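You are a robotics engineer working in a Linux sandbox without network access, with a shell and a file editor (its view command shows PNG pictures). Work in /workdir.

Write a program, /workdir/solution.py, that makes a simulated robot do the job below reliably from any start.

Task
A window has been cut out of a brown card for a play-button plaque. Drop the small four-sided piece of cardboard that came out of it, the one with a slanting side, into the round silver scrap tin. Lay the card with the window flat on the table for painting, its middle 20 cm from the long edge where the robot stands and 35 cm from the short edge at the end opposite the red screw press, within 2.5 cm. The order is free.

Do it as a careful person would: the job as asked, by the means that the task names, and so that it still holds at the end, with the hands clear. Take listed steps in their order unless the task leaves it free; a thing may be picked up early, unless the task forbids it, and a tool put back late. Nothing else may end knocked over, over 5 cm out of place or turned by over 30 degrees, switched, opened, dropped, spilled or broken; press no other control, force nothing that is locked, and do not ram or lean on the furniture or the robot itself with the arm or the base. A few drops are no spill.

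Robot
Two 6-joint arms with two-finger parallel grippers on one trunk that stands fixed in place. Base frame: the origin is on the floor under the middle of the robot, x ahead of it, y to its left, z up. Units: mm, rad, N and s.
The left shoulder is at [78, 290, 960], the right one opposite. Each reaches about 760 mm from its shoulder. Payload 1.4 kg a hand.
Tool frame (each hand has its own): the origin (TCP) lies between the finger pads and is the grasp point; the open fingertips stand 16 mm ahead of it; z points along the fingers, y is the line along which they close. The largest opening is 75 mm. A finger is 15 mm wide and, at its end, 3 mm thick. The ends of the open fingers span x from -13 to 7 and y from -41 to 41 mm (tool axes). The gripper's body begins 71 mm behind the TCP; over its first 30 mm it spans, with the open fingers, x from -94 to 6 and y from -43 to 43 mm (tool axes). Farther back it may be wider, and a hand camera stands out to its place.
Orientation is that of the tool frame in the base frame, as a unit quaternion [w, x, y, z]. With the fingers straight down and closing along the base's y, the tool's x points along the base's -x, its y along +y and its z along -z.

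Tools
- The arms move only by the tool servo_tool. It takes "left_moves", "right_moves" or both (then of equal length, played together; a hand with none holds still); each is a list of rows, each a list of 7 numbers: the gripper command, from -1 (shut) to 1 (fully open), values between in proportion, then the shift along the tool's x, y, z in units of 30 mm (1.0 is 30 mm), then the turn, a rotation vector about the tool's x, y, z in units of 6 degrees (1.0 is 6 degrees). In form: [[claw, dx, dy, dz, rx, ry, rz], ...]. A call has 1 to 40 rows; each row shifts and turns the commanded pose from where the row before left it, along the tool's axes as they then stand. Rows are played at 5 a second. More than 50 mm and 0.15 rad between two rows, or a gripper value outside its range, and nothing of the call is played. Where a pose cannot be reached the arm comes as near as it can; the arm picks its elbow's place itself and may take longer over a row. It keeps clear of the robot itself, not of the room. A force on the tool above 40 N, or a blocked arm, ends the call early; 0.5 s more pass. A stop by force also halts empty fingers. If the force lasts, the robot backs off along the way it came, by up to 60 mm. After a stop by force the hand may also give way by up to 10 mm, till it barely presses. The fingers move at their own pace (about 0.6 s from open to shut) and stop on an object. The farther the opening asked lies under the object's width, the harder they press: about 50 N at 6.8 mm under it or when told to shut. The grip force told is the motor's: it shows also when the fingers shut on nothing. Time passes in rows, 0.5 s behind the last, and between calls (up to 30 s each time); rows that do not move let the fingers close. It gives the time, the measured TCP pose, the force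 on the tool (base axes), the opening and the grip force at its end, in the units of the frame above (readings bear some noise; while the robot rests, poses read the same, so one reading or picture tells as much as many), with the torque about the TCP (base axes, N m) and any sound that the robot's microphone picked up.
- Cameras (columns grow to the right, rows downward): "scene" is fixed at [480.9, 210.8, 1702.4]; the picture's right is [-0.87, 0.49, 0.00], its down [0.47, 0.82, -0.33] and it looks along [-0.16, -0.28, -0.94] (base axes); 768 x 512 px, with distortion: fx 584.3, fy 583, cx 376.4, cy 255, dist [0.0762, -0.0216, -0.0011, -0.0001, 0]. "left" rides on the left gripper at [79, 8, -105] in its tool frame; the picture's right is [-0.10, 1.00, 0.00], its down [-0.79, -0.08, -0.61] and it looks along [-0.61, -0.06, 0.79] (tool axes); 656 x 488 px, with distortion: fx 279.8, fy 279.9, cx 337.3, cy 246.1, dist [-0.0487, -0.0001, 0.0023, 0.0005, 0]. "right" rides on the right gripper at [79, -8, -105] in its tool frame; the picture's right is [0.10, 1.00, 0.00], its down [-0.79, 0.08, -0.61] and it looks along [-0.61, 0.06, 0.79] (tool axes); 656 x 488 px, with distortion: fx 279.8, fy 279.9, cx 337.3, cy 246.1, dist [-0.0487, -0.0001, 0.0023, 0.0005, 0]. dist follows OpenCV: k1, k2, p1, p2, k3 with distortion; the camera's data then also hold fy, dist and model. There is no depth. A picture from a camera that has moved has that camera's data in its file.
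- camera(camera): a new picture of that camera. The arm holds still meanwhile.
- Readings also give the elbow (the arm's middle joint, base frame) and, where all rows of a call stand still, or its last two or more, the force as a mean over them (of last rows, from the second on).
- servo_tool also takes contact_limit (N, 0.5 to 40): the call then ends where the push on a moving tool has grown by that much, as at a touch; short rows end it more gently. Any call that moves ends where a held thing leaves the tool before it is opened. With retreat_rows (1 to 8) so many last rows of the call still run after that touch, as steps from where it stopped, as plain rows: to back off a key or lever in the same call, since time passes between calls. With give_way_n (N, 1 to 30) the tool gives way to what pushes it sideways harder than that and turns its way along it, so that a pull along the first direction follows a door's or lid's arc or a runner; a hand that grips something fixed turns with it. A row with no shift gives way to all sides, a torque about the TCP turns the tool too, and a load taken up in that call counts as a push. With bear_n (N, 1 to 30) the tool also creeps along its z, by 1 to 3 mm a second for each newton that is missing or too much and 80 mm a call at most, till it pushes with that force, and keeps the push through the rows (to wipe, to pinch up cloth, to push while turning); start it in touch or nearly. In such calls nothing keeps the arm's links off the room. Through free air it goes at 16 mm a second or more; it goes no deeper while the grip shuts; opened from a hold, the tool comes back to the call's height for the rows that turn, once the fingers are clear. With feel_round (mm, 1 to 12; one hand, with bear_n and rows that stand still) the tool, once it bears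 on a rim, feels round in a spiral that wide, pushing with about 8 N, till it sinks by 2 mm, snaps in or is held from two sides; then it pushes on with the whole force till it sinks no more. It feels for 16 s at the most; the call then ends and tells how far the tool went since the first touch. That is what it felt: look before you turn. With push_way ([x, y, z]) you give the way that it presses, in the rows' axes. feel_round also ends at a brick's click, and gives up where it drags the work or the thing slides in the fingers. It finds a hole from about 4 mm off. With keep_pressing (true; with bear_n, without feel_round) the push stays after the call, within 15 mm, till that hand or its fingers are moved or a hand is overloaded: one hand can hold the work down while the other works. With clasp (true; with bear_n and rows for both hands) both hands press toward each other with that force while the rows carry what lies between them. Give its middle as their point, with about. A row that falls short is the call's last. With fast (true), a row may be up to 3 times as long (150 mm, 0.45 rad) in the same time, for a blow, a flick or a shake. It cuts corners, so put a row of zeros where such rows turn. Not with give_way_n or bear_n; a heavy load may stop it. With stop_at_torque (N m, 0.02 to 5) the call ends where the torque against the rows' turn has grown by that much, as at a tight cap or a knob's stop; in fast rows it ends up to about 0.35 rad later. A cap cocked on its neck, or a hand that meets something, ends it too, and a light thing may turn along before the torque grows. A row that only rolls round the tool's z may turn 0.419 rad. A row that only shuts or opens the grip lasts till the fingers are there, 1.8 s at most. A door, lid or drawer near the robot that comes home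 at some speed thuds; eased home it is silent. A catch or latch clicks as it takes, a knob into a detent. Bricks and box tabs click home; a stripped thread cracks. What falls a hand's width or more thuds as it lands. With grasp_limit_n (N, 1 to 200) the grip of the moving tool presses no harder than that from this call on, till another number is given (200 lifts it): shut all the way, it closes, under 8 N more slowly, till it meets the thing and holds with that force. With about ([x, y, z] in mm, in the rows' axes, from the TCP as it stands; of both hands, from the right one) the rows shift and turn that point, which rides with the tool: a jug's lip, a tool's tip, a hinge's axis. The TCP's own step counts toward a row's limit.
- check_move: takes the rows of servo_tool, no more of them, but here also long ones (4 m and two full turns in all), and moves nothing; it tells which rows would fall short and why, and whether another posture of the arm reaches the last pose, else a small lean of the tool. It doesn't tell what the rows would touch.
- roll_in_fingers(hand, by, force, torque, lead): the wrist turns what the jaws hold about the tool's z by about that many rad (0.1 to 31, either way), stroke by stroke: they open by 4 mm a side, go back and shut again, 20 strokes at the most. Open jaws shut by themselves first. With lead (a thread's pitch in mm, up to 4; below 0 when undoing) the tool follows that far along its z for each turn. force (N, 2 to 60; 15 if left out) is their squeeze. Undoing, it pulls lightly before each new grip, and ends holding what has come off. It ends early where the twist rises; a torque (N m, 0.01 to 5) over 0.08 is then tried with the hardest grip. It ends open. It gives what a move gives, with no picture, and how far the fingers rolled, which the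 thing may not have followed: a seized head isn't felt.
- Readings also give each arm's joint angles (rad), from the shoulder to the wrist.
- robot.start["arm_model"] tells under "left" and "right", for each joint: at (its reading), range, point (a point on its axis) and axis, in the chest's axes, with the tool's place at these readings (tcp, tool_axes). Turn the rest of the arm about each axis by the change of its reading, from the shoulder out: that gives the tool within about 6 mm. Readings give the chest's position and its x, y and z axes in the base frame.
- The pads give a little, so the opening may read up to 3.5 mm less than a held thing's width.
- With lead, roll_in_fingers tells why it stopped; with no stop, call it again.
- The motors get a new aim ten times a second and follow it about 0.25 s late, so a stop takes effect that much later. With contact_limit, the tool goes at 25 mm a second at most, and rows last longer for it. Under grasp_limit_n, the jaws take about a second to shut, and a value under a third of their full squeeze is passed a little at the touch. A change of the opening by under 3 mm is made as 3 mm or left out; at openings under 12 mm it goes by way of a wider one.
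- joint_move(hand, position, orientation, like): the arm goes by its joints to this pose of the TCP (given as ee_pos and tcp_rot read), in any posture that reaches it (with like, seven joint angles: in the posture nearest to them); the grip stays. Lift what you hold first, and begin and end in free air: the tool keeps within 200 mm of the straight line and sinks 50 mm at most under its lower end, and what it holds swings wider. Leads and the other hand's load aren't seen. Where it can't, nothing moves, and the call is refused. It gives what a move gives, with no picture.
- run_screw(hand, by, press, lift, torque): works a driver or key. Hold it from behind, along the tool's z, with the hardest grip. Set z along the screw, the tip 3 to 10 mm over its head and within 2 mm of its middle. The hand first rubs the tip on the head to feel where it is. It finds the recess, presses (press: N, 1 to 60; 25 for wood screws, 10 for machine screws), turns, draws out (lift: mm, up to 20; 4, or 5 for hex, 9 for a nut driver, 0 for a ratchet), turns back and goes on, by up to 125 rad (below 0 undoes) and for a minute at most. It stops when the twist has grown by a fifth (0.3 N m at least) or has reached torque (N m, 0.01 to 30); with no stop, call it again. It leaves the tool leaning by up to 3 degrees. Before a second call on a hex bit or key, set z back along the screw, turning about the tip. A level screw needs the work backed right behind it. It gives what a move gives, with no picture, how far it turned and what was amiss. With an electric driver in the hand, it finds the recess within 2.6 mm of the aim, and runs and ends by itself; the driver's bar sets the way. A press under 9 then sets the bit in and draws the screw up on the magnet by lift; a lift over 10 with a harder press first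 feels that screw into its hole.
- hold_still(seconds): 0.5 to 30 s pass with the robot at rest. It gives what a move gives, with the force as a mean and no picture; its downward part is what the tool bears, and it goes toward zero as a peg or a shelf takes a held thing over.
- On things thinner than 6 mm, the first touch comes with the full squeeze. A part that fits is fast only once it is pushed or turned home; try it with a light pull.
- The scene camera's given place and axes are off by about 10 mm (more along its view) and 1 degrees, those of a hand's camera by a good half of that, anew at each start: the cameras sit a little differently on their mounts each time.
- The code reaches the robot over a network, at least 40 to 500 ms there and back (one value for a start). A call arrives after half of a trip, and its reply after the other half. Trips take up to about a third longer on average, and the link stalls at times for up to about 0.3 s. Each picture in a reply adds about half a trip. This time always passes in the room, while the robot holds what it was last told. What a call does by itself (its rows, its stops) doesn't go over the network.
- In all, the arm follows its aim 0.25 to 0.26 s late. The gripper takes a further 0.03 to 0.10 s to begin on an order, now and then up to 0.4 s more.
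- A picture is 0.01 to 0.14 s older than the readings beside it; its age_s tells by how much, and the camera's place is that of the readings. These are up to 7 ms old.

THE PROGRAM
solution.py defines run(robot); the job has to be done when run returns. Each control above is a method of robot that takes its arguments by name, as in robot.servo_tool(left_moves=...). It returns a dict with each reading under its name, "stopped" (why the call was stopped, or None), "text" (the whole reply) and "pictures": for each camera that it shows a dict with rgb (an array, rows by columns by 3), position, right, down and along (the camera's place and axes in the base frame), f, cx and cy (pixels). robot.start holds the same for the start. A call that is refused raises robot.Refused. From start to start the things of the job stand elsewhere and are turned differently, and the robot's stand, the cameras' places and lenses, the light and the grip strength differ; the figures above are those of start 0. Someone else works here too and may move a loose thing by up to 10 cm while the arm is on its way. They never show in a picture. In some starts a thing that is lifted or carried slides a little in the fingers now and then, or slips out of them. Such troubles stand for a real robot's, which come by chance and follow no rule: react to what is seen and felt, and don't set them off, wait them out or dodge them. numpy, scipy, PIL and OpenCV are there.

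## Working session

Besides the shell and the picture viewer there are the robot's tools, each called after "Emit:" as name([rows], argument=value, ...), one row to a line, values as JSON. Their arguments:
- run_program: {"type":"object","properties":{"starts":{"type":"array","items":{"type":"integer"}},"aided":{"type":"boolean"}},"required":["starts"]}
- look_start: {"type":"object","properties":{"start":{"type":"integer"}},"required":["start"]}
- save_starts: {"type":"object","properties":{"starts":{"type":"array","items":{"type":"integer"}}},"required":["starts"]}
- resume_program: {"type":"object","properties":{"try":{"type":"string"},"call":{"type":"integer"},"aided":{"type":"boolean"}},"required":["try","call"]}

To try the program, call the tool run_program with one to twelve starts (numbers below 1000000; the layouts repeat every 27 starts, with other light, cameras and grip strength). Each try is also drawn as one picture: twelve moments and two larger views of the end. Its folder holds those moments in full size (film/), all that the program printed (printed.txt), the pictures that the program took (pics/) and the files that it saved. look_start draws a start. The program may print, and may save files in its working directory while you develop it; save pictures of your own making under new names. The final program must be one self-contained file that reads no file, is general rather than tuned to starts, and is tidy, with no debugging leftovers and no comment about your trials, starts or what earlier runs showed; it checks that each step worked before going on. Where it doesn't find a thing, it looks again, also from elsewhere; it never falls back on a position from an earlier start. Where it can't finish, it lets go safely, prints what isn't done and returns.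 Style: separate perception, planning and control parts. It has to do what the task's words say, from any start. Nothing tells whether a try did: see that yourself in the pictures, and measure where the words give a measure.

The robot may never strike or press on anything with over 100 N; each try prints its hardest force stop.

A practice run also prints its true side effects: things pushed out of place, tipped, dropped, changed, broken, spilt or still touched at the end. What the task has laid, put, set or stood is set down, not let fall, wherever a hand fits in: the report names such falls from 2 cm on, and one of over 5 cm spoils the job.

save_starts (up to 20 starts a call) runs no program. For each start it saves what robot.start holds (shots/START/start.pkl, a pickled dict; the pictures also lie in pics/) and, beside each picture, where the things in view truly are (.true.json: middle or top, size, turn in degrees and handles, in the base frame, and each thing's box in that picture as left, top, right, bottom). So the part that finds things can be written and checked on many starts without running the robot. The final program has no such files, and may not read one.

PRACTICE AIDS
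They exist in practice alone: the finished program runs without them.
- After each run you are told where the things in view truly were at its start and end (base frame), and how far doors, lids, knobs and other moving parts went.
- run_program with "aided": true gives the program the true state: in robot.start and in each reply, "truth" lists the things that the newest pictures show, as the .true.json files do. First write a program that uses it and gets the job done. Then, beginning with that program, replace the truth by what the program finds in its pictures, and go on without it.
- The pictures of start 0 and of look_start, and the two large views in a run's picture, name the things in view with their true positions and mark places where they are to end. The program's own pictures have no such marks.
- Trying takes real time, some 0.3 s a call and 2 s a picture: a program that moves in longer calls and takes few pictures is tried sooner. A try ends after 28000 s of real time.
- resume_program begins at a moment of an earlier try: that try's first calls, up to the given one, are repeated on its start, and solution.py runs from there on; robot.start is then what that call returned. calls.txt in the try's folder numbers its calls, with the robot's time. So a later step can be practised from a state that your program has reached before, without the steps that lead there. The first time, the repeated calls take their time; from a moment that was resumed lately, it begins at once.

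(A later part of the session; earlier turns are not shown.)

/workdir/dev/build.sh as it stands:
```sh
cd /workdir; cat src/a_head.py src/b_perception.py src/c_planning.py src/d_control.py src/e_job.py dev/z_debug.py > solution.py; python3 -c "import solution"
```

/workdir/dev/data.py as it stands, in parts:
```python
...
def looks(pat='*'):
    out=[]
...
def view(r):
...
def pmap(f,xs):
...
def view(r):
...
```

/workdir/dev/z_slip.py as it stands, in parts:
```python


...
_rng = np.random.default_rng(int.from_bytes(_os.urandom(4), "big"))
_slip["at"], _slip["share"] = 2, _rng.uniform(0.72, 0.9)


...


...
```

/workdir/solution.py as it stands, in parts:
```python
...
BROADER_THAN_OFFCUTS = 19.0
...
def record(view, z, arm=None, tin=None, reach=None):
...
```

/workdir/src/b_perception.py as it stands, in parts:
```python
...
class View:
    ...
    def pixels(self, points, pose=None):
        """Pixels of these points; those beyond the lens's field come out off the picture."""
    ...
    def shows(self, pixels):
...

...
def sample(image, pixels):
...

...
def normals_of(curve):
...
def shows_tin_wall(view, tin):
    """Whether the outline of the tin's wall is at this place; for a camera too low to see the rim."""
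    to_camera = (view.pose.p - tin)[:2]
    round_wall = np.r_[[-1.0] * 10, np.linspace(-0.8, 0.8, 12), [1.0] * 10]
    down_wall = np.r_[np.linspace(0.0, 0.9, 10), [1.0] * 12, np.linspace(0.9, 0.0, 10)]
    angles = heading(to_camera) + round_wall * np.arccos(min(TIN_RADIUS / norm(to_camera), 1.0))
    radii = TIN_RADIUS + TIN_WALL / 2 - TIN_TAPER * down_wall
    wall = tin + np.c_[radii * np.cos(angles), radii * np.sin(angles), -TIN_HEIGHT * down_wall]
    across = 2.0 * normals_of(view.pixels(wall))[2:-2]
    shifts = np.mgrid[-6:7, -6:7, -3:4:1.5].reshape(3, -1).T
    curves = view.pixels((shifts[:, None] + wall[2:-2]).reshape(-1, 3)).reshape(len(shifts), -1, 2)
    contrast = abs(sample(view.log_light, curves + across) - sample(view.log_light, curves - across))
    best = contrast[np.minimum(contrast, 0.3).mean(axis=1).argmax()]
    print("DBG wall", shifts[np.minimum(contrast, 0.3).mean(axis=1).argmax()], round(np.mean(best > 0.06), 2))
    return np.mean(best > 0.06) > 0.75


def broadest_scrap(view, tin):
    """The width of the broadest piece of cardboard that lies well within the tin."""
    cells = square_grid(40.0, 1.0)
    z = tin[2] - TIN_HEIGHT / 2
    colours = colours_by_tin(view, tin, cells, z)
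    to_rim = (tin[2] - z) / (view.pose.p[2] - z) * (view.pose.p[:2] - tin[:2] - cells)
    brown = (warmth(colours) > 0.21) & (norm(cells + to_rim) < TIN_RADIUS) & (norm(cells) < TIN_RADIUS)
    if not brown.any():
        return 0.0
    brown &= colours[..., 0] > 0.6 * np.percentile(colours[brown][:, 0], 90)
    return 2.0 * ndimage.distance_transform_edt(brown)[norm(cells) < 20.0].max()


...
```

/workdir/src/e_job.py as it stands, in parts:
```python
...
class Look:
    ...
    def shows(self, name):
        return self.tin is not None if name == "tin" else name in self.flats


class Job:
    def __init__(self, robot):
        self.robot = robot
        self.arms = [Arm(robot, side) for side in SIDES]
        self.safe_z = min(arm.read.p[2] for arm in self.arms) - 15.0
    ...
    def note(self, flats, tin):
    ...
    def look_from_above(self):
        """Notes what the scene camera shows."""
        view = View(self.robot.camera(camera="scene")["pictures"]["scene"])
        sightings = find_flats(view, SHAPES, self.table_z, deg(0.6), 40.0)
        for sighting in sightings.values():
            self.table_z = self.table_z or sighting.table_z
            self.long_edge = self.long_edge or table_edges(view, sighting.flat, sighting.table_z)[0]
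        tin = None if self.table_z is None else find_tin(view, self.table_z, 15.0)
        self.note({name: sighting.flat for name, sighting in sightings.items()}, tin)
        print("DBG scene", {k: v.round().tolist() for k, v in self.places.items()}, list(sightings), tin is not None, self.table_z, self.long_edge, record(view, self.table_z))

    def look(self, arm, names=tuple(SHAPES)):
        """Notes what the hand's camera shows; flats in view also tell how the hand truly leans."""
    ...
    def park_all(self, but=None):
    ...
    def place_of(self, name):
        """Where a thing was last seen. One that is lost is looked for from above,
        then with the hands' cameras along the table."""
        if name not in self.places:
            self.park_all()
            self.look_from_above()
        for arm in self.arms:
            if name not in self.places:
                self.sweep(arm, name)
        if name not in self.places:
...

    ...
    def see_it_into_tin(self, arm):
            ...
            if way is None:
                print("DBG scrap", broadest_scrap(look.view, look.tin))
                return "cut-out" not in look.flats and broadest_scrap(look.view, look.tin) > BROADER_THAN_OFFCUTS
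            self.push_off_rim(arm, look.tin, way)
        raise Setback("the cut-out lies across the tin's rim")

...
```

```bash
cd /workdir && python3 - <<'E'
p='src/b_perception.py'; s=open(p).read()
old=s[s.index("    across = 2.0 * normals_of(view.pixels(wall))[2:-2]"):s.index("def broadest_scrap(")]
new='''    curve = view.pixels(wall)
    free = view.shows(curve) & np.pad(np.ones(len(wall) - 4, bool), 2)      # the ends have no normal
    if free.sum() < 12:
        return False
    across = 2.0 * normals_of(curve)[free]
    shifts = np.mgrid[-6:7, -6:7, -3:4:1.5].reshape(3, -1).T
    curves = view.pixels((shifts[:, None] + wall[free]).reshape(-1, 3)).reshape(len(shifts), -1, 2)
    contrast = abs(sample(view.log_light, curves + across) - sample(view.log_light, curves - across))
    best = contrast[np.minimum(contrast, 0.3).mean(axis=1).argmax()]
    print("DBG wall", shifts[np.minimum(contrast, 0.3).mean(axis=1).argmax()], free.sum(), round(np.mean(best > 0.06), 2))
    return np.mean(best > 0.06) > 0.75


'''
s=s.replace(old,new)
open(p,'w').write(s)

p='src/e_job.py'; s=open(p).read()
s=s.replace('''        return self.tin is not None if name == "tin" else name in self.flats
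''','''        return self.tin is not None if name == "tin" else name in self.flats

    def shows_cut_out_in_tin(self):
        print("DBG scrap", self.shows("tin") and broadest_scrap(self.view, self.tin))
        return (self.shows("tin") and not self.shows("cut-out")
                and broadest_scrap(self.view, self.tin) > BROADER_THAN_OFFCUTS)
''')
s=s.replace('''        """Notes what the scene camera shows."""
''','''        """Takes the hands aside and notes what the scene camera shows."""
        self.park_all()
''')
s=s.replace('''        self.note({name: sighting.flat for name, sighting in sightings.items()}, tin)
''','''        flats = {name: sighting.flat for name, sighting in sightings.items()}
        self.note(flats, tin)
''')
s=s.replace('''self.long_edge, record(view, self.table_z))
''','''self.long_edge, record(view, self.table_z))
        return Look(view, flats, tin)
''')
s=s.replace('''            self.park_all()
            self.look_from_above()
''','''            self.look_from_above()
''')
s=s.replace('''        self.park_all()
        self.look_from_above()
''','''        self.look_from_above()
''')
s=s.replace('''                print("DBG scrap", broadest_scrap(look.view, look.tin))
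                return "cut-out" not in look.flats and broadest_scrap(look.view, look.tin) > BROADER_THAN_OFFCUTS
''','''                if not (look.shows("cut-out") or look.shows_cut_out_in_tin()):
                    look = self.look_from_above()       # seen edge-on, it is as narrow as an offcut
                return look.shows_cut_out_in_tin()
''')
open(p,'w').write(s)
E
grep -n "look_from_above\|park_all" src/e_job.py
cat > dev/tw3.py <<'E'
import os; os.environ['OMP_NUM_THREADS']='1'
import sys;sys.path.insert(0,'/workdir/dev')
from data import *
import builtins
cv2.setNumThreads(1)
_p=print
def print(*a): pass
def one(r):
    v=view(r); rng=np.random.default_rng(0); neg=0;n=0
    for k in range(20):
        d=rng.uniform(20,100); t=rng.uniform(0,6.3); e=r['tin']+d*np.array([np.cos(t),np.sin(t),0])
        neg+=shows_tin_wall(v,e); n+=1
    return shows_tin_wall(v,r['tin']),neg,n
R=np.array(pmap(one,[r for r in looks('01[4678]') if r.get('tin') is not None and r.get('stage')==2]))
_p(len(R),R.sum(0))
E
python3 dev/tw3.py
sed -i 's/_rng.uniform(0.72, 0.9)/_rng.uniform(0.62, 0.85)/' dev/z_slip.py
sh dev/build.sh; rm -f log.txt; cat dev/z_slip.py >> solution.py
```

```text
51:    def look_from_above(self):
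53:        self.park_all()
128:    def park_all(self, but=None):
153:            self.look_from_above()
175:        self.park_all(but=arm)
290:                    look = self.look_from_above()       # seen edge-on, it is as narrow as an offcut
412:        self.look_from_above()
415:        self.park_all()
DBG wall [5. 6. 3.] 26 0.12
DBG wall [3. 2. 3.] 26 0.27
DBG wall [ 3.  -6.   1.5] 23 0.09
DBG wall [ 6. -6. -3.] 27 0.22
DBG wall [ 2. -4.  0.] 24 0.04
DBG wall [6.  4.  1.5] 22 0.18
DBG wall [-3. -6. -3.] 22 0.36
DBG wall [-2.  6.  3.] 24 0.08
DBG wall [-6. -6. -3.] 28 0.07
DBG wall [6. 5. 3.] 26 0.38
DBG wall [-5.   5.  -1.5] 12 0.08
DBG wall [-6.  6. -3.] 28 0.11
DBG wall [4. 5. 3.] 22 0.09
DBG wall [-5.  0.  0.] 12 0.08
DBG wall [-1.  4.  3.] 28 0.29
DBG wall [3.  6.  1.5] 28 0.18
DBG wall [-2.  5.  3.] 27 0.04
DBG wall [ 6. -6.  3.] 25 0.04
DBG wall [-4. -5.  0.] 18 0.06
DBG wall [ 0.   2.  -1.5] 28 0.93
DBG wall [0. 6. 3.] 27 0.07
DBG wall [4. 6. 3.] 28 0.39
DBG wall [ 5. -6.  0.] 24 0.38
DBG wall [ 4.  -4.  -1.5] 20 0.25
DBG wall [-3. -6.  3.] 25 0.2
DBG wall [1. 1. 3.] 24 0.12
DBG wall [-6.  6.  0.] 24 0.38
DBG wall [3. 0. 3.] 24 0.08
DBG wall [-5.  -6.   1.5] 28 0.14
DBG wall [-1.  3.  3.] 26 0.35
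DBG wall [-6.  0. -3.] 28 0.29
DBG wall [-6. -6. -3.] 22 0.09
DBG wall [-2.  -3.  -1.5] 28 0.25
DBG wall [-4. -4. -3.] 28 0.14
DBG wall [-3.  1.  3.] 28 0.11
DBG wall [ 2. -2.  3.] 26 0.15
DBG wall [-2.  2.  0.] 28 0.04
DBG wall [0. 1. 0.] 28 0.96
DBG wall [-4.   6.   1.5] 28 0.07
DBG wall [-6.  2. -3.] 28 0.18
DBG wall [-6.   6.   1.5] 28 0.39
DBG wall [ 1.  -3.  -1.5] 28 0.14
DBG wall [ 6. -4.  3.] 27 0.22
DBG wall [ 2. -6.  3.] 26 0.12
DBG wall [ 6. -6.  3.] 27 0.07
DBG wall [-6.  6. -3.] 26 0.35
DBG wall [ 0. -5.  0.] 28 0.11
DBG wall [-6. -5. -3.] 28 0.5
DBG wall [ 2.  -6.  -1.5] 14 0.07
DBG wall [-6.  6.  0.] 28 0.21
DBG wall [1.  1.  1.5] 28 0.32
DBG wall [-1. -5.  0.] 14 0.07
DBG wall [-5. -4.  3.] 28 0.25
DBG wall [-6.  6. -3.] 28 0.25
DBG wall [ 4. -5.  3.] 28 0.11
DBG wall [6. 4. 3.] 28 0.11
DBG wall [ 4.  -6.   1.5] 28 0.21
DBG wall [ 0.  3. -3.] 28 1.0
DBG wall [-3. -5.  3.] 28 0.07
DBG wall [-6. -4. -3.] 28 0.18
DBG wall [-4.  6.  3.] 28 0.43
DBG wall [-6.   4.   1.5] 26 0.15
DBG wall [ 6. -6.  3.] 27 0.19
DBG wall [ 4.  -6.   1.5] 27 0.15
DBG wall [6. 5. 3.] 27 0.07
DBG wall [-6.   6.  -1.5] 27 0.33
DBG wall [ 6. -3. -3.] 28 0.14
DBG wall [-4. -6. -3.] 28 0.57
DBG wall [ 3. -6.  0.] 14 0.07
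DBG wall [-6.  6.  0.] 28 0.18
DBG wall [-2. -3.  0.] 28 0.36
DBG wall [ 2.  -1.  -1.5] 14 0.07
DBG wall [-3. -1.  3.] 28 0.25
DBG wall [-6.   4.   1.5] 28 0.29
DBG wall [6. 6. 3.] 28 0.07
DBG wall [ 6.  -4.   1.5] 28 0.07
DBG wall [ 6. -5.  3.] 28 0.25
DBG wall [-1.   0.  -1.5] 28 0.96
DBG wall [-2.  6.  3.] 27 0.15
DBG wall [6. 0. 3.] 27 0.37
DBG wall [-6. -6.  3.] 26 0.15
DBG wall [ 6. -6. -3.] 21 0.24
DBG wall [4. 6. 3.] 26 0.23
DBG wall [-6.   6.   1.5] 25 0.28
DBG wall [-4.  5.  3.] 25 0.2
DBG wall [-4.   5.   1.5] 26 0.08
DBG wall [-5.  3. -3.] 28 0.11
DBG wall [3. 2. 3.] 27 0.37
DBG wall [1.  6.  1.5] 22 0.27
DBG wall [3.  6.  1.5] 24 0.29
DBG wall [-4.  -3.  -1.5] 18 0.33
DBG wall [-5.  -6.  -1.5] 28 0.14
DBG wall [-2.   6.   1.5] 28 0.07
DBG wall [6.  6.  1.5] 27 0.11
DBG wall [-1.  0. -3.] 17 0.06
DBG wall [ 1.   0.  -1.5] 28 0.93
DBG wall [2. 6. 3.] 28 0.18
DBG wall [6. 3. 3.] 28 0.36
DBG wall [ 6.  -6.  -1.5] 24 0.08
DBG wall [-4. -6. -3.] 28 0.14
DBG wall [ 5.  -2.   1.5] 26 0.08
DBG wall [3. 6. 0.] 25 0.16
DBG wall [-6. -3. -3.] 25 0.28
DBG wall [5. 6. 3.] 26 0.08
DBG wall [-5. -3. -3.] 28 0.11
DBG wall [-6. -6. -3.] 26 0.58
DBG wall [-6. -5.  3.] 15 0.13
DBG wall [-6.  0. -3.] 28 0.21
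DBG wall [-1. -3.  3.] 24 0.12
DBG wall [-1. -6.  3.] 15 0.2
DBG wall [-4. -3.  0.] 28 0.29
DBG wall [3. 5. 3.] 28 0.14
DBG wall [-5.  4.  3.] 28 0.07
DBG wall [6. 4. 3.] 26 0.08
DBG wall [-6. -6.  3.] 28 0.07
DBG wall [-1.  0.  0.] 28 0.89
DBG wall [-6.  6.  3.] 28 0.18
DBG wall [-6. -5. -3.] 24 0.38
DBG wall [-4.  6.  3.] 14 0.07
DBG wall [ 6. -5.  3.] 28 0.25
DBG wall [-1.  4.  3.] 17 0.12
DBG wall [-6. -6. -3.] 19 0.05
DBG wall [-2.  -5.   1.5] 21 0.1
DBG wall [ 5. -4.  3.] 21 0.43
DBG wall [-1. -6.  0.] 14 0.36
DBG wall [ 1. -4. -3.] 13 0.31
DBG wall [1.  6.  1.5] 24 0.08
DBG wall [ 3.  -3.   1.5] 24 0.04
DBG wall [ 1. -6.  3.] 19 0.0
DBG wall [-1. -5.  0.] 13 0.08
DBG wall [-1.  1.  0.] 28 0.96
DBG wall [-3.  6.  3.] 26 0.31
DBG wall [-6. -2. -3.] 27 0.63
DBG wall [1.  2.  1.5] 24 0.29
DBG wall [ 6. -6.  3.] 27 0.19
DBG wall [ 0. -1.  3.] 25 0.16
DBG wall [-3. -1. -3.] 24 0.33
DBG wall [ 6.  6. -3.] 19 0.0
DBG wall [-3.  6.  0.] 25 0.12
DBG wall [ 6. -6.  3.] 28 0.07
DBG wall [ 1. -6. -3.] 26 0.5
DBG wall [ 0. -4.  0.] 21 0.1
DBG wall [-5.  6.  3.] 28 0.21
DBG wall [ 6. -2.  3.] 23 0.3
DBG wall [-2.  -5.   1.5] 21 0.1
DBG wall [-6.   1.   1.5] 28 0.32
DBG wall [4. 6. 3.] 27 0.26
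DBG wall [-6.  6.  3.] 27 0.15
DBG wall [3. 6. 0.] 25 0.08
DBG wall [-3.  1.  3.] 18 0.11
DBG wall [2. 0. 0.] 28 0.93
DBG wall [6. 1. 3.] 23 0.09
DBG wall [0. 1. 3.] 27 0.11
DBG wall [-4.  6.  3.] 28 0.32
DBG wall [ 6. -2.  3.] 24 0.04
DBG wall [-5. -6. -3.] 20 0.1
DBG wall [-3.  -5.   1.5] 20 0.05
DBG wall [ 5. -3.  3.] 16 0.19
DBG wall [-3. -6.  3.] 23 0.17
DBG wall [ 3. -1.  3.] 27 0.41
DBG wall [-6. -6. -3.] 26 0.12
DBG wall [-2. -3. -3.] 28 0.29
DBG wall [-5. -5. -3.] 28 0.25
DBG wall [-2.  5.  3.] 16 0.38
DBG wall [-5.  5.  3.] 24 0.08
DBG wall [-6. -5. -3.] 25 0.08
DBG wall [4.  6.  1.5] 28 0.25
DBG wall [ 0.   1.  -1.5] 28 0.89
DBG wall [-3.  5.  3.] 26 0.19
DBG wall [-6. -6.  3.] 26 0.42
DBG wall [ 5.   3.  -1.5] 19 0.05
DBG wall [ 6. -5.  3.] 28 0.29
DBG wall [6. 4. 3.] 20 0.1
DBG wall [-6. -4. -3.] 21 0.05
DBG wall [-6. -3.  0.] 27 0.15
DBG wall [ 6. -5.  3.] 23 0.39
DBG wall [-5. -4.  3.] 19 0.11
DBG wall [-1.   2.  -1.5] 27 0.19
DBG wall [-5. -6.  3.] 19 0.21
DBG wall [-4. -5.  3.] 14 0.21
DBG wall [ 6.   6.  -1.5] 25 0.12
DBG wall [-6.   6.   1.5] 25 0.08
DBG wall [5.  5.  1.5] 21 0.05
DBG wall [ 3. -6. -3.] 16 0.06
DBG wall [-1.  0.  0.] 28 0.96
DBG wall [-6.  6.  3.] 28 0.11
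DBG wall [-3.   6.  -1.5] 28 0.29
DBG wall [ 0.  -4.   1.5] 28 0.32
DBG wall [ 1. -5. -3.] 22 0.27
DBG wall [ 6. -5.  3.] 27 0.07
DBG wall [ 5. -6.  3.] 27 0.07
DBG wall [-3.   6.   1.5] 27 0.19
DBG wall [ 6. -6.  0.] 27 0.37
DBG wall [ 5. -4. -3.] 24 0.17
DBG wall [-6.  0.  3.] 28 0.36
DBG wall [-6.  2. -3.] 23 0.3
DBG wall [ 0.  2. -3.] 25 0.08
DBG wall [ 0.  0. -3.] 22 0.36
DBG wall [-5. -6. -3.] 28 0.14
DBG wall [-5.   3.   1.5] 28 0.04
DBG wall [-6.   6.  -1.5] 27 0.07
DBG wall [ 3. -4. -3.] 28 0.14
DBG wall [-1. -1.  0.] 28 0.93
DBG wall [-6.  6.  3.] 25 0.08
DBG wall [-6. -3. -3.] 27 0.19
DBG wall [1.  6.  1.5] 28 0.39
DBG wall [-1. -1. -3.] 17 0.12
DBG wall [ 6. -5.  3.] 24 0.12
DBG wall [-2. -4. -3.] 22 0.09
DBG wall [ 1. -3.  3.] 22 0.05
DBG wall [-2. -5. -3.] 22 0.41
DBG wall [ 6.  -6.   1.5] 28 0.14
DBG wall [-6.  6.  3.] 28 0.39
DBG wall [-6.  5.  3.] 28 0.25
DBG wall [ 6. -6. -3.] 22 0.18
DBG wall [0. 5. 3.] 28 0.21
DBG wall [-5.  -4.  -1.5] 28 0.18
DBG wall [0.  6.  1.5] 26 0.08
DBG wall [ 6. -6.  3.] 25 0.12
DBG wall [ 6.  -6.   1.5] 28 0.07
DBG wall [-1.  1.  0.] 28 1.0
DBG wall [ 2. -4.  3.] 28 0.14
DBG wall [-6.  1. -3.] 28 0.14
DBG wall [-6.   4.   1.5] 28 0.32
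DBG wall [1. 2. 3.] 16 0.12
DBG wall [ 6. -3.  3.] 26 0.12
DBG wall [ 6. -6. -3.] 25 0.12
DBG wall [2. 5. 3.] 25 0.08
DBG wall [-6.   6.   1.5] 25 0.08
DBG wall [-4. -6. -3.] 28 0.14
DBG wall [ 0. -1.  3.] 28 0.36
DBG wall [-3.  0.  3.] 28 0.11
DBG wall [-1.   1.   1.5] 28 0.32
DBG wall [-5.  6.  3.] 28 0.18
DBG wall [-6.   0.  -1.5] 28 0.36
DBG wall [-3.  4.  3.] 28 0.14
DBG wall [ 6.  -6.   1.5] 27 0.15
DBG wall [4.  2.  1.5] 28 0.29
DBG wall [-2.   1.  -1.5] 28 0.93
DBG wall [-1.  6.  3.] 27 0.22
DBG wall [-2. -5.  3.] 27 0.37
DBG wall [ 4. -3.  3.] 22 0.09
DBG wall [ 4. -6.  3.] 27 0.15
DBG wall [6. 4. 3.] 23 0.13
DBG wall [ 5.  -5.   1.5] 14 0.07
DBG wall [ 5. -4.  3.] 13 0.08
DBG wall [6. 6. 3.] 23 0.09
DBG wall [-6. -6. -3.] 28 0.18
DBG wall [ 5. -6.  3.] 25 0.36
DBG wall [-4.  -6.   1.5] 21 0.1
DBG wall [-6.  4.  0.] 28 0.14
DBG wall [-1. -5. -3.] 20 0.35
DBG wall [-3. -6.  3.] 21 0.24
DBG wall [-5.   5.   1.5] 25 0.2
DBG wall [6.  6.  1.5] 27 0.15
DBG wall [ 5.  -4.   1.5] 27 0.04
DBG wall [6. 4. 3.] 24 0.12
DBG wall [-4.  -3.  -1.5] 18 0.17
DBG wall [ 1.   1.  -1.5] 28 0.93
DBG wall [-6.  5.  3.] 26 0.15
DBG wall [-6.  6.  3.] 28 0.36
DBG wall [-2. -2.  0.] 28 0.46
DBG wall [ 3. -3. -3.]DBG wall [6. 6. 3.] 27 0.15
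DBG wall [3. 1. 3.] 28 0.39
DBG wall [ 4.  -6.  -1.5] 22 0.09
DBG wall [-3.  -5.   1.5] 26 0.23
DBG wall [1. 6. 3.] 24 0.08
DBG wall [-3.  0.  3.] 23 0.26
DBG wall [2. 6. 0.] 23 0.22
DBG wall [-6.   6.   1.5] 24 0.04
DBG wall [-4.  1.  0.] 22 0.09
DBG wall [5. 5. 3.] 25 0.36
DBG wall [-5.   3.   1.5] 22 0.32
DBG wall [ 5.  -6.   1.5] 21 0.29
DBG wall [-4.  -2.   1.5] 20 0.3
DBG wall [-1.  6.  3.] 28 0.21
DBG wall [3. 6. 3.] 28 0.11
DBG wall [ 6. -2.  3.] 25 0.12
DBG wall [ 1.  0. -3.] 17 0.12
DBG wall [ 1.   1.  -1.5] 28 0.89
DBG wall [ 5.  -5.   1.5] 28 0.18
DBG wall [-6.  2. -3.] 28 0.21
DBG wall [-4.  6.  3.] 28 0.39
DBG wall [ 0.  0. -3.] 13 0.15
DBG wall [ 6. -4.  3.] 28 0.18
DBG wall [ 6. -5.  3.] 26 0.15
DBG wall [ 6. -6.  3.] 26 0.12
DBG wall [6. 5. 3.] 26 0.19
DBG wall [ 5.  -6.  -1.5] 24 0.21
DBG wall [3. 0. 3.] 28 0.39
DBG wall [-6.  5. -3.] 28 0.18
DBG wall [6. 6. 3.] 28 0.39
DBG wall [-6.  -2.   1.5] 28 0.32
DBG wall [-3.   4.  -1.5] 21 0.38
DBG wall [-5.  0.  3.] 28 0.14
DBG wall [5. 4. 0.] 28 0.11
DBG wall [6. 5. 0.] 28 0.32
DBG wall [-1.  0.  0.] 28 0.96
DBG wall [6. 6. 3.] 28 0.14
DBG wall [-6.  1. -3.] 28 0.21
DBG wall [3. 4. 3.] 28 0.64
DBG wall [-5.  -2.   1.5] 28 0.14
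DBG wall [ 6. -6.  3.] 27 0.19
DBG wall [ 3.  -6.  -1.5] 26 0.19
DBG wall [ 5. -5.  3.] 26 0.08
DBG wall [ 4.   1.  -1.5] 26 0.35
DBG wall [1. 0. 3.] 28 0.11
DBG wall [-1. -6. -3.] 28 0.57
DBG wall [ 6. -6.  3.] 14 0.29
DBG wall [-2.   6.   1.5] 28 0.29
DBG wall [ 6.  -6.  -1.5] 25 0.48
DBG wall [ 6. -4.  3.] 14 0.29
DBG wall [4.  6.  1.5] 28 0.29
DBG wall [4. 5. 3.] 28 0.25
DBG wall [-6.  2.  3.] 28 0.07
DBG wall [ 5. -6.  3.] 27 0.19
DBG wall [-6.   6.  -1.5] 28 0.04
DBG wall [0. 0. 0.] 28 0.96
DBG wall [-5.  6.  3.] 25 0.08
DBG wall [5. 4. 0.] 26 0.35
DBG wall [ 6. -3. -3.] 22 0.09
DBG wall [ 2. -6. -3.] 21 0.19
DBG wall [ 6. -6.  0.] 22 0.05
DBG wall [-1.  4.  0.] 20 0.1
DBG wall [-4.   2.  -1.5] 20 0.4
DBG wall [5. 6. 3.] 21 0.1
DBG wall [ 3. -2. -3.] 28 0.11
DBG wall [-2.  2.  3.] 24 0.38
DBG wall [-3.   2.  -1.5] 28 0.25
DBG wall [-3.  -2.   1.5] 19 0.05
DBG wall [-4. -4.  3.] 24 0.29
DBG wall [-6. -4. -3.] 28 0.07
DBG wall [-1.  6.  3.] 26 0.04
DBG wall [ 1. -6.  3.] 23 0.04
DBG wall [-5. -6. -3.] 23 0.17
DBG wall [ 0.   0.  -1.5] 28 0.89
DBG wall [-3.  6.  3.] 28 0.11
DBG wall [-4.  4.  3.] 28 0.32
DBG wall [-1. -6.  3.] 28 0.14
DBG wall [ 5. -5.  3.] 28 0.11
DBG wall [ 6. -6.  0.] 27 0.22
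DBG wall [ 6. -3.  3.] 28 0.21
DBG wall [ 6. -6.  3.] 28 0.14
DBG wall [ 2. -5. -3.] 21 0.1
DBG wall [-4.  2.  0.] 28 0.36
DBG wall [-3.   6.  -1.5] 22 0.32
DBG wall [-2.  -6.   1.5] 26 0.31
DBG wall [-2. -3.  0.] 20 0.35
DBG wall [-2.  -2.  -1.5] 28 0.14
DBG wall [0. 6. 3.] 28 0.07
DBG wall [ 6. -1.  3.] 28 0.14
DBG wall [-5.  2. -3.] 23 0.13
DBG wall [ 1.   1.  -1.5] 28 0.96
DBG wall [ 6. -6.  3.] 28 0.07
DBG wall [-6.  1. -3.] 28 0.25
DBG wall [-6.   6.   1.5] 28 0.36
DBG wall [-1.  -3.  -1.5] 28 0.18
DBG wall [ 5. -1.  3.] 27 0.22
DBG wall [6. 4. 3.] 26 0.27
DBG wall [4. 4. 0.] 26 0.12
DBG wall [-6.  6.  0.] 26 0.35
DBG wall [ 6.  -3.  -1.5] 28 0.14
DBG wall [-6. -5. -3.] 28 0.64
DBG wall [-4. -5.  3.] 15 0.13
DBG wall [-6.  6.  3.] 28 0.18
DBG wall [-4. -3.  3.] 28 0.46
DBG wall [-3.  -6.   1.5] 15 0.13
DBG wall [-4.   1.   1.5] 28 0.25
DBG wall [-6.   6.   1.5] 28 0.29
DBG wall [ 0. -4.  3.] 28 0.11
DBG wall [-6. -2. -3.] 27 0.15
DBG wall [ 6. -6.  3.] 28 0.25
DBG wall [ 0.   3.  -1.5] 28 1.0
DBG wall [-3.   4.   1.5] 28 0.07
DBG wall [-6.  4. -3.] 28 0.25
DBG wall [-3.   6.   1.5] 28 0.46
DBG wall [-2.  1.  0.] 28 0.14
DBG wall [ 6. -6.  3.] 27 0.11
DBG wall [ 6. -2.  3.] 26 0.12
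DBG wall [-5.   4.   1.5] 27 0.04
DBG wall [-6.  3.  0.] 26 0.35
DBG wall [ 6. -6.  0.] 28 0.14
DBG wall [-5. -6. -3.] 28 0.61
DBG wall [ 2. -3. -3.] 14 0.07
DBG wall [-6.  6. -3.] 28 0.25
DBG wall [-3. -6.  3.] 28 0.36
DBG wall [-5.  0.  0.] 14 0.07
DBG wall [-2.  2. -3.] 28 0.25
DBG wall [-6.  6.  0.] 28 0.29
DBG wall [ 6. -6.  0.] 28 0.04
DBG wall [ 6. -5.  3.] 28 0.18
DBG wall [ 6. -6.  0.] 28 0.21
DBG wall [-1.  1.  0.] 28 1.0
DBG wall [-6.   6.   1.5] 24 0.21
DBG wall [ 0.  -1.   1.5] 25 0.32
DBG wall [ 6. -4.  3.] 21 0.1
DBG wall [-3. -6. -3.] 27 0.26
DBG wall [6. 0. 0.] 22 0.05
DBG wall [ 1.  5. -3.] 20 0.3
DBG wall [-3.  2.  3.] 19 0.26
DBG wall [-4.  5.  0.] 22 0.05
DBG wall [ 1. -6.  3.] 28 0.07
DBG wall [4. 0. 3.] 25 0.36
DBG wall [-6.   3.   1.5] 15 0.13
DBG wall [-5.  6.  3.] 28 0.11
DBG wall [3.  3.  1.5] 20 0.15
DBG wall [-6. -6.  0.] 15 0.13
DBG wall [2.  5.  1.5] 28 0.11
DBG wall [4. 6. 3.] 27 0.11
DBG wall [-6.  4.  3.] 26 0.04
DBG wall [6. 3. 3.] 24 0.04
DBG wall [-1.   1.   1.5] 24 0.12
DBG wall [ 0.   0.  -1.5] 28 0.96
DBG wall [4. 6. 3.] 26 0.08
DBG wall [6. 6. 3.] 27 0.37
DBG wall [ 6.  -6.  -1.5] 24 0.42
DBG wall [ 3. -5. -3.] 28 0.18
DBG wall [ 1. -6.  3.] 25 0.16
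DBG wall [ 1.  -6.  -1.5] 23 0.09
DBG wall [-6.  6.  0.] 23 0.39
DBG wall [-6. -2. -3.] 24 0.04
DBG wall [ 6.  -6.   1.5] 28 0.11
DBG wall [-6. -6. -3.] 25 0.52
DBG wall [-3.  3. -3.] 14 0.21
DBG wall [-2.  5.  3.] 28 0.18
DBG wall [-1. -6. -3.] 22 0.09
DBG wall [-6.   3.  -1.5] 14 0.21
DBG wall [6. 5. 3.] 28 0.25
DBG wall [ 6. -5.  3.] 28 0.18
DBG wall [2. 4. 3.] 27 0.04
DBG wall [3. 1. 3.] 25 0.24
DBG wall [-6.  -2.   1.5] 28 0.04
DBG wall [ 1.   0.  -1.5] 28 1.0
DBG wall [-6.  6.  3.] 26 0.08
DBG wall [-6.  6.  3.] 28 0.39
DBG wall [6. 2. 3.] 28 0.5
DBG wall [ 2.  -5.  -1.5] 19 0.11
DBG wall [ 6. -6.  3.] 25 0.04
DBG wall [-2. -6. -3.] 23 0.13
DBG wall [ 4.  0. -3.] 23 0.04
DBG wall [ 4. -5. -3.] 23 0.39
DBG wall [ 6. -6.  3.] 28 0.14
DBG wall [-3.  6.  3.] 28 0.39
DBG wall [-5.  2.  3.] 28 0.29
DBG wall [-6. -3. -3.] 22 0.18
DBG wall [3. 5. 3.] 28 0.21
DBG wall [2. 6. 3.] 28 0.14
DBG wall [0. 6. 3.] 27 0.11
DBG wall [ 6. -6.  3.] 26 0.15
DBG wall [-4.  -6.   1.5] 28 0.04
DBG wall [ 1.   2.  -1.5] 28 0.96
DBG wall [-3.  6.  3.] 27 0.22
DBG wall [ 5.  -6.  -1.5] 27 0.37
DBG wall [ 6. -5.  3.] 22 0.14
DBG wall [-6. -6. -3.] 28 0.21
DBG wall [ 2.  -1.   1.5] 23 0.13
DBG wall [6.  6.  1.5] 21 0.38
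DBG wall [6. 6. 3.] 15 0.53
DBG wall [ 6. -6.  3.] 24 0.04
DBG wall [ 3. -4. -3.] 28 0.14
DBG wall [ 0. -6.  3.] 26 0.35
DBG wall [ 0.  -5.  -1.5] 15 0.2
DBG wall [-6.   6.   1.5] 23 0.13
DBG wall [3. 3. 3.] 20 0.35
DBG wall [-2. -5.  0.] 15 0.2
DBG wall [-5. -4. -3.] 20 0.2
DBG wall [1. 6. 3.] 28 0.14
DBG wall [-6.  6.  3.] 28 0.07
DBG wall [ 3. -5.  3.] 24 0.04
DBG wall [ 0.  4. -3.] 16 0.12
DBG wall [-2.  0.  0.] 28 0.93
DBG wall [-6.   6.  -1.5] 24 0.17
DBG wall [ 6. -3.  0.] 24 0.38
DBG wall [ 6. -5.  3.] 19 0.11
DBG wall [-3.  -5.   1.5] 26 0.23
DBG wall [5. 6. 3.] 20 0.1
DBG wall [ 0.  -5.  -1.5] 15 0.47
DBG wall [4. 4. 3.] 20 0.0
DBG wall [ 1. -5. -3.] 23 0.09
DBG wall [5. 0. 3.] 23 0.39
DBG wall [-2.   4.  -1.5] 21 0.24
DBG wall [-5.  6. -3.] 12 0.58
DBG wall [-6.   3.   1.5] 12 0.42
DBG wall [4. 4. 3.] 26 0.12
DBG wall [0. 6. 3.] 25 0.04
DBG wall [-6.  -6.   1.5] 21 0.0
DBG wall [ 3. -4. -3.] 15 0.07
DBG wall [-3.   0.   1.5] 28 0.89
DBG wall [0. 6. 3.] 27 0.15
DBG wall [-6.   6.   1.5] 28 0.32
DBG wall [ 5.  -4.   1.5] 28 0.25
DBG wall [ 3. -3. -3.] 16 0.25
DBG wall [-5.  6.  0.] 25 0.12
DBG wall [4.  1.  1.5] 23 0.22
DBG wall [6. 3. 3.] 23 0.26
DBG wall [ 3. -6.  0.] 24 0.42
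DBG wall [ 5. -4. -3.] 24 0.17
DBG wall [-5.  6.  3.] 28 0.39
DBG wall [-6.  6. -3.] 28 0.25
DBG wall [-4.  0. -3.] 22 0.23
DBG wall [-5. -3.  3.] 28 0.29
DBG wall [ 4. -4. -3.] 24 0.12
DBG wall [-5.   3.   1.5] 27 0.04
DBG wall [-3.  5.  0.] 26 0.08
DBG wall [-2.  3.  3.] 28 0.11
DBG wall [-2.  1.  0.] 28 0.93
DBG wall [-5.   6.   1.5] 28 0.11
DBG wall [-6.  6.  3.] 28 0.32
DBG wall [2. 3. 3.] 28 0.5
DBG wall [-6. -5.  3.] 20 0.1
DBG wall [ 6. -1.  3.] 26 0.08
DBG wall [ 2. -3. -3.] 24 0.21
DBG wall [ 6. -6.  3.] 25 0.08
DBG wall [-2.  -5.  -1.5] 25 0.36
DBG wall [-6.  -2.  -1.5] 28 0.14
DBG wall [-1. -6. -3.] 28 0.5
DBG wall [-6. -2. -3.] 28 0.25
DBG wall [ 6. -5.  0.] 24 0.33
DBG wall [-4. -5.  0.] 28 0.29
DBG wall [-6.  6. -3.] 28 0.21
DBG wall [-3.   5.   1.5] 28 0.07
DBG wall [6. 4. 3.] 27 0.11
DBG wall [-5.  4.  3.] 28 0.04
DBG wall [2. 2. 0.] 28 1.0
DBG wall [0. 6. 3.] 28 0.25
DBG wall 28 0.11
DBG wall [5.  6.  1.5] 24 0.33
DBG wall [-1.   4.   1.5] 22 0.23
DBG wall [-4.  3.  3.] 22 0.18
DBG wall [ 5.  -5.   1.5] 22 0.36
DBG wall [ 2.  -6.   1.5] 28 0.14
DBG wall [-3.  6.  3.] 28 0.43
DBG wall [ 4. -6. -3.] 14 0.14
DBG wall [-4.  6.  3.] 28 0.21
DBG wall [ 1.  -2.  -1.5] 20 0.3
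DBG wall [ 4. -3. -3.] 14 0.14
DBG wall [2. 4. 3.] 28 0.21
DBG wall [6. 3. 3.] 28 0.18
DBG wall [-1.   6.   1.5] 27 0.07
DBG wall [3.  3.  1.5] 25 0.12
DBG wall [0. 1. 3.] 28 0.0
DBG wall [ 0.   1.  -1.5] 28 0.93
DBG wall [2. 6. 3.] 27 0.11
DBG wall [2.  1.  1.5] 28 0.32
DBG wall [ 6. -6.  3.] 23 0.17
DBG wall [ 6. -4.  3.] 21 0.29
DBG wall [6. 0. 3.] 25 0.04
DBG wall [1. 5. 3.] 23 0.09
DBG wall [ 3. -6. -3.] 24 0.29
DBG wall [-6.   4.  -1.5] 24 0.04
DBG wall [ 4. -6. -3.] 22 0.09
DBG wall [3. 3. 3.] 25 0.36
DBG wall [-6.   4.   1.5] 22 0.27
DBG wall [ 0. -6. -3.] 22 0.05
DBG wall [-1.   1.   1.5] 17 0.29
DBG wall [-6. -1. -3.] 28 0.11
DBG wall [5. 6. 3.] 28 0.07
DBG wall [ 0.  -3.  -1.5] 25 0.08
DBG wall [-3. -2.  0.] 19 0.16
DBG wall [-1.  0.  0.] 28 0.86
DBG wall [3. 6. 3.] 27 0.15
DBG wall [2. 0. 3.] 27 0.33
DBG wall [ 6.  -6.  -1.5] 22 0.09
DBG wall [ 6. -6.  3.] 20 0.35
DBG wall [ 5. -6.  3.] 24 0.08
DBG wall [-3. -1.  3.] 22 0.27
DBG wall [6. 6. 3.] 23 0.3
DBG wall [ 6. -2.  3.] 24 0.08
DBG wall [ 0. -3. -3.] 19 0.05
DBG wall [2. 2. 3.] 25 0.36
DBG wall [-6.   5.  -1.5] 20 0.25
DBG wall [ 6. -4.  3.] 21 0.29
DBG wall [ 0.   3.  -1.5] 19 0.26
DBG wall [-3.   4.  -1.5] 28 0.14
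DBG wall [-3.  5.  3.] 27 0.04
DBG wall [ 3.   6.  -1.5] 24 0.04
DBG wall [ 2. -2. -3.] 14 0.07
DBG wall [-1.  0.  0.] 28 0.93
DBG wall [ 4.  -3.   1.5] 28 0.11
DBG wall [-6.  1. -3.] 28 0.21
DBG wall [-6.   4.   1.5] 28 0.32
DBG wall [-5.  6.  0.] 20 0.15
DBG wall [-1. -5.  3.] 27 0.19
DBG wall [ 6. -4.  3.] 26 0.23
DBG wall [ 6. -1.  3.] 26 0.15
DBG wall [-6.  6. -3.] 26 0.35
DBG wall [ 6. -6. -3.] 28 0.11
DBG wall [-6. -6. -3.] 28 0.57
DBG wall [ 1.  -4.  -1.5] 12 0.08
DBG wall [-6.   6.   1.5] 28 0.18
DBG wall [5.  3.  1.5] 28 0.43
DBG wall [-3.  1.  3.] 28 0.25
DBG wall [-5.  6.  3.] 28 0.29
DBG wall [ 6. -6.  3.] 28 0.07
DBG wall [-5.  -2.   1.5] 28 0.14
DBG wall [ 6. -3.  3.] 28 0.21
DBG wall [-1.  1.  0.] 28 0.93
DBG wall [4. 1. 3.] 28 0.32
DBG wall [-6. -6. -3.] 28 0.64
DBG wall [-2. -6.  3.] 25 0.08
DBG wall [ 5. -6.  3.] 28 0.25
DBG wall [6. 6. 3.] 26 0.31
DBG wall [ 6. -3.  3.] 22 0.05
DBG wall [-2.  2. -3.] 25 0.32
DBG wall [-6.  6.  3.] 26 0.08
DBG wall [ 5.  -5.   1.5] 28 0.07
DBG wall [-6. -6. -3.] 27 0.26
DBG wall [-5.  -6.   1.5] 28 0.21
DBG wall [-4.  4.  3.] 28 0.04
DBG wall [-3.  4. -3.] 20 0.0
DBG wall [-6.  -4.   1.5] 28 0.29
DBG wall [-6. -5.  0.] 28 0.11
DBG wall [6.  5.  1.5] 28 0.18
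DBG wall [-6.  6.  0.] 28 0.07
DBG wall [ 2. -6.  3.] 26 0.08
DBG wall [-5. -3.  3.] 19 0.11
DBG wall [ 6.  -1.  -1.5] 28 0.93
DBG wall [-5.  6.  3.] 27 0.3
DBG wall [ 6. -4.  3.] 27 0.37
DBG wall [-5. -4.  3.] 24 0.08
DBG wall [-5. -6. -3.] 28 0.25
DBG wall [ 6. -4.  3.] 25 0.12
DBG wall [-6. -2. -3.] 24 0.38
DBG wall [3. 6. 3.] 19 0.05
DBG wall [-5.  6.  3.] 25 0.08
DBG wall [6. 6. 3.] 28 0.04
DBG wall [ 4. -4.  3.] 26 0.31
DBG wall [-3. -6.  0.] 16 0.12
DBG wall [-6.  6.  3.] 28 0.14
DBG wall [1. 6. 3.] 23 0.17
DBG wall [ 0. -6. -3.] 16 0.19
DBG wall [-6.   6.  -1.5] 28 0.14
DBG wall [4. 6. 0.] 28 0.18
DBG wall [-6.   6.   1.5] 27 0.07
DBG wall [ 6.  -2.   1.5] 25 0.04
DBG wall [-4. -4.  0.] 19 0.05
DBG wall [-1. -1.  0.] 28 0.96
DBG wall [-4.  6.  3.] 27 0.22
DBG wall [ 3. -5.  3.] 28 0.39
DBG wall [ 0. -5.  3.] 22 0.14
DBG wall [ 5. -4.  3.] 27 0.26
DBG wall [3.  0.  1.5] 23 0.09
DBG wall [-3. -5.  3.] 16 0.0
DBG wall [-3.  -2.   1.5] 15 0.0
DBG wall [-6. -2. -3.] 23 0.04
DBG wall [ 1. -6. -3.] 28 0.14
DBG wall [ 2. -5.  3.] 25 0.36
DBG wall [-5.  -3.   1.5] 17 0.18
DBG wall [-6.   4.   1.5] 27 0.22
DBG wall [-6.  -1.  -1.5] 21 0.38
DBG wall [-3. -5.  0.] 17 0.29
DBG wall [-1.  0.  0.] 22 0.27
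DBG wall [6.  6.  1.5] 27 0.11
DBG wall [-4.   5.   1.5] 27 0.04
DBG wall [ 6. -4.  3.] 24 0.04
DBG wall [ 0. -1. -3.] 17 0.12
DBG wall [-1.  2.  0.] 28 0.96
DBG wall [-1.  6.  3.] 27 0.22
DBG wall [-2. -6.  3.] 28 0.39
DBG wall [5. 1. 3.] 22 0.05
DBG wall [ 3. -6.  3.] 27 0.19
DBG wall [2. 5. 0.] 23 0.09
DBG wall [-2. -5. -3.] 16 0.0
DBG wall [-2.  3. -3.] 16 0.0
DBG wall [ 4.  1. -3.] 24 0.04
DBG wall [-6.  0.  3.] 28 0.14
DBG wall [ 6. -5.  3.] 26 0.35
DBG wall [-5. -5.  3.] 17 0.18
DBG wall [-5.  6.  0.] 23 0.26
DBG wall [-1. -6. -3.] 21 0.38
DBG wall [-2. -6.  0.] 17 0.35
DBG wall [-3.  -2.   1.5] 21 0.24
DBG wall [ 6.   5.  -1.5] 27 0.11
DBG wall [-6.  6.  3.] 27 0.07
DBG wall [ 3. -3.  3.] 24 0.04
DBG wall [ 0.  -6.   1.5] 17 0.12
DBG wall [-1.  0.  0.] 28 0.93
 [-6. -4. -3.] 28 0.64
DBG wall [-5.  2.  3.] 22 0.05
DBG wall [ 5. -5.  3.] 26 0.23
DBG wall [ 6.  -6.   1.5] 23 0.04
DBG wall [-3. -6.  0.] 17 0.06
DBG wall [ 4. -5.  0.] 15 0.0
DBG wall [-6.  6.  0.] 23 0.04
DBG wall [-5. -4.  3.] 27 0.04
DBG wall [ 6. -6.  3.] 25 0.28
DBG wall [-2. -5.  0.] 22 0.14
DBG wall [-4.  2.  0.] 27 0.19
DBG wall [-6. -2. -3.] 21 0.43
DBG wall [ 1. -6. -3.] 23 0.17
DBG wall [-6.  6. -3.] 20 0.35
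DBG wall [5. 5. 3.] 26 0.19
DBG wall [-4.  6.  3.] 26 0.08
DBG wall [2.  2.  1.5] 23 0.04
DBG wall [-5.   1.   1.5] 16 0.06
DBG wall [1. 0. 0.] 28 0.93
DBG wall [4. 4. 3.] 28 0.18
DBG wall [-1. -6.  0.] 27 0.44
DBG wall [-5. -6.  3.] 19 0.05
DBG wall [-3.  -5.   1.5] 26 0.23
DBG wall [6.  5.  1.5] 20 0.1
DBG wall [-5.  -1.  -1.5] 20 0.05
DBG wall [-5. -6. -3.] 22 0.14
DBG wall [ 1. -6.  3.] 23 0.39
DBG wall [-3.  2.  0.] 21 0.14
DBG wall [-2.  4. -3.] 19 0.16
DBG wall [ 6.   6.  -1.5] 26 0.12
DBG wall [-1.  5. -3.] 26 0.04
DBG wall [6. 1. 3.] 21 0.05
DBG wall [ 3. -5. -3.] 14 0.07
DBG wall [-2.  0.  0.] 28 0.96
DBG wall [-6.  6.  3.] 27 0.3
DBG wall [-4. -3. -3.] 27 0.44
DBG wall [-1.  6.  3.] 24 0.17
DBG wall [ 5. -5.  3.] 28 0.18
DBG wall [ 6.   3.  -1.5] 25 0.16
DBG wall [-6.  -4.  -1.5] 24 0.38
DBG wall [-6.   6.  -1.5] 19 0.0
DBG wall [-6.  1.  3.] 25 0.04
DBG wall [ 6. -6.  3.] 28 0.07
DBG wall [ 6. -2.  3.] 26 0.35
DBG wall [-2.  -6.   1.5] 17 0.18
DBG wall [-6.  6.  3.] 28 0.18
DBG wall [ 5.  6. -3.] 23 0.3
DBG wall [-2. -3.  0.] 17 0.18
DBG wall [-1.  6.  3.] 28 0.29
DBG wall [4.  6.  1.5] 28 0.21
DBG wall [-6.  6.  3.] 27 0.07
DBG wall [5.  3.  1.5] 25 0.12
DBG wall [0. 2. 3.] 18 0.11
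DBG wall [-1.  0.  0.] 28 0.93
DBG wall [3.  6.  1.5] 28 0.18
DBG wall [-2.  4.  3.] 26 0.46
DBG wall [1. 2. 3.] 14 0.14
DBG wall [-6. -6.  3.] 28 0.14
DBG wall [-5.  5. -3.] 18 0.5
DBG wall [-6. -1. -3.] 20 0.05
DBG wall [-6.  5.  3.] 20 0.15
DBG wall [-6. -6. -3.] 22 0.18
DBG wall [-5.  -6.  -1.5] 18 0.22
DBG wall [-5. -4.  0.] 14 0.29
DBG wall [-6.  -5.  -1.5] 19 0.32
DBG wall [ 3.   5.  -1.5] 24 0.08
DBG wall [-6.   6.  -1.5] 25 0.08
DBG wall [2.  4.  1.5] 20 0.0
DBG wall [-1. -1.  0.] 28 0.96
DBG wall [6. 5. 0.] 28 0.11
DBG wall [-6.  5. -3.] 28 0.46
DBG wall [ 2. -3.  0.] 28 0.43
DBG wall [6. 6. 3.] 28 0.04
DBG wall [ 5.  -6.   1.5] 28 0.21
DBG wall [ 6. -6.  3.] 28 0.21
DBG wall [ 1. -5.  3.] 28 0.14
DBG wall [ 6. -6.  3.] 28 0.14
DBG wall [ 6.  -6.  -1.5] 28 0.11
DBG wall [-6. -4. -3.] 28 0.61
DBG wall [0.  4.  1.5] 17 0.24
DBG wall [-2.  5.  0.] 28 0.25
DBG wall [ 4.  3. -3.] 26 0.35
DBG wall [0.  6.  1.5] 17 0.29
DBG wall [-5. -6. -3.] 28 0.29
DBG wall [5. 4. 0.] 28 0.21
DBG wall [4. 6. 3.] 28 0.07
DBG wall [ 0. -6.  3.] 28 0.14
DBG wall [ 6.  -6.  -1.5] 28 0.07
DBG wall [ 1.   1.  -1.5] 28 1.0
DBG wall [ 6. -5.  3.] 25 0.08
DBG wall [4. 0. 3.] 28 0.11
DBG wall [-5.   6.   1.5] 28 0.39
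DBG wall [-3. -3. -3.] 14 0.21
DBG wall [ 5. -2.  3.] 25 0.08
DBG wall [ 5. -6.  3.] 23 0.04
DBG wall [-1.  -1.  -1.5] 23 0.04
DBG wall [ 6. -2.  3.] 23 0.17
DBG wall [ 5. -6.  3.] 28 0.07
DBG wall [3. 0. 0.] 28 0.32
DBG wall [-6.  6.  0.] 28 0.14
DBG wall [6.  2.  1.5] 28 0.29
DBG wall [-4.   0.   1.5] 28 0.21
DBG wall [-6.  -1.   1.5] 28 0.36
DBG wall [-1.  0.  3.] 26 0.12
DBG wall [ 6. -6.  3.] 26 0.04
DBG wall [ 6.  -3.   1.5] 28 0.36
DBG wall [ 0.   2.  -1.5] 28 0.89
DBG wall [6.  1.  1.5] 25 0.08
DBG wall [1. 2. 3.] 28 0.14
DBG wall [-4.  6.  3.] 28 0.39
DBG wall [ 6. -4.  3.] 14 0.21
DBG wall [ 4. -3.  3.] 25 0.08
DBG wall [-2. -5. -3.] 23 0.09
DBG wall [ 0.   0.  -1.5] 23 0.04
DBG wall [-6.   6.   1.5] 23 0.22
DBG wall [ 5. -6.  3.] 28 0.11
DBG wall [-5. -6. -3.] 28 0.39
DBG wall [-6.  6.  0.] 28 0.18
DBG wall [6. 1. 3.] 28 0.32
DBG wall [-3.   4.   1.5] 28 0.21
DBG wall [-6.   2.  -1.5] 28 0.29
DBG wall [-1.  4.  3.] 26 0.12
DBG wall [ 3. -6.  3.] 26 0.08
DBG wall [ 5. -6.  3.] 28 0.29
DBG wall [ 0.   2.  -1.5] 28 0.93
DBG wall [0. 5. 3.] 27 0.15
DBG wall [-6.  3. -3.] 27 0.41
DBG wall [ 6. -4.  3.] 23 0.13
DBG wall [ 6. -6.  3.] 27 0.15
DBG wall [-2.   0.  -1.5] 24 0.12
DBG wall [-3. -1.  3.] 23 0.22
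DBG wall [-5.  1. -3.] 23 0.39
DBG wall [6. 6. 3.] 24 0.08
DBG wall [-6. -5. -3.] 28 0.11
DBG wall [-6. -6. -3.] 25 0.64
DBG wall [-6. -3.  0.] 16 0.12
DBG wall [-6. -1. -3.] 28 0.14
DBG wall [-4.   0.   1.5] 22 0.14
DBG wall [-5.   5.  -1.5] 16 0.12
DBG wall [-5. -3.  0.] 28 0.25
DBG wall [6. 1. 3.] 28 0.18
DBG wall [4. 6. 3.] 27 0.04
DBG wall [ 2. -4.  0.] 25 0.04
DBG wall [-2. -2.  0.] 23 0.09
DBG wall [-1.  1.  0.] 28 0.93
DBG wall [6. 5. 3.] 28 0.29
DBG wall [-6. -5. -3.] 28 0.5
DBG wall [-5.  6.  3.] 23 0.04
DBG wall [ 2. -4.  3.] 27 0.26
DBG wall [6. 5. 3.] 24 0.12
DBG wall [ 3. -4.  3.] 17 0.06
DBG wall [ 6. -6.  3.] 22 0.27
DBG wall [-6. -1.  0.] 25 0.04
DBG wall [-2. -6.  3.] 28 0.07
DBG wall [-5. -6. -3.] 26 0.35
DBG wall [ 1.  -6.  -1.5] 28 0.29
DBG wall [-6. -6. -3.] 28 0.07
DBG wall [-6.  -6.  -1.5] 17 0.12
DBG wall [ 2. -5. -3.] 28 0.21
DBG wall [-3.  2. -3.] 28 0.14
DBG wall [4. 5. 0.] 27 0.15
DBG wall [-3. -6.  3.] 28 0.04
DBG wall [2. 6. 3.] 24 0.04
DBG wall [-6. -6. -3.] 24 0.17
DBG wall [0. 2. 0.] 28 1.0
DBG wall [4.  4.  1.5] 28 0.32
DBG wall [-6. -6. -3.] 28 0.57
DBG wall [ 5. -5.  3.] 24 0.12
DBG wall [-4. -5.  3.] 27 0.26
DBG wall [6. 6. 3.] 24 0.33
DBG wall [-2.  -4.   1.5] 19 0.0
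DBG wall [-6.   5.   1.5] 23 0.35
DBG wall [-3.  6.  3.] 25 0.08
DBG wall [ 5. -4.  0.] 28 0.04
DBG wall [-6.  -6.  -1.5] 26 0.46
DBG wall [-5. -5. -3.] 28 0.29
DBG wall [-3.  2.  0.] 28 0.04
DBG wall [-1.   3.   1.5] 18 0.0
DBG wall [-5. -4. -3.] 28 0.21
DBG wall [-6. -6. -3.] 28 0.07
DBG wall [5. 6. 3.] 27 0.19
DBG wall [1. 3. 3.] 27 0.04
DBG wall [-2. -3.  3.] 25 0.08
DBG wall [-1.   4.   1.5] 20 0.1
DBG wall [-1.  0.  0.] 28 0.93
46 [ 46   0 920]
```

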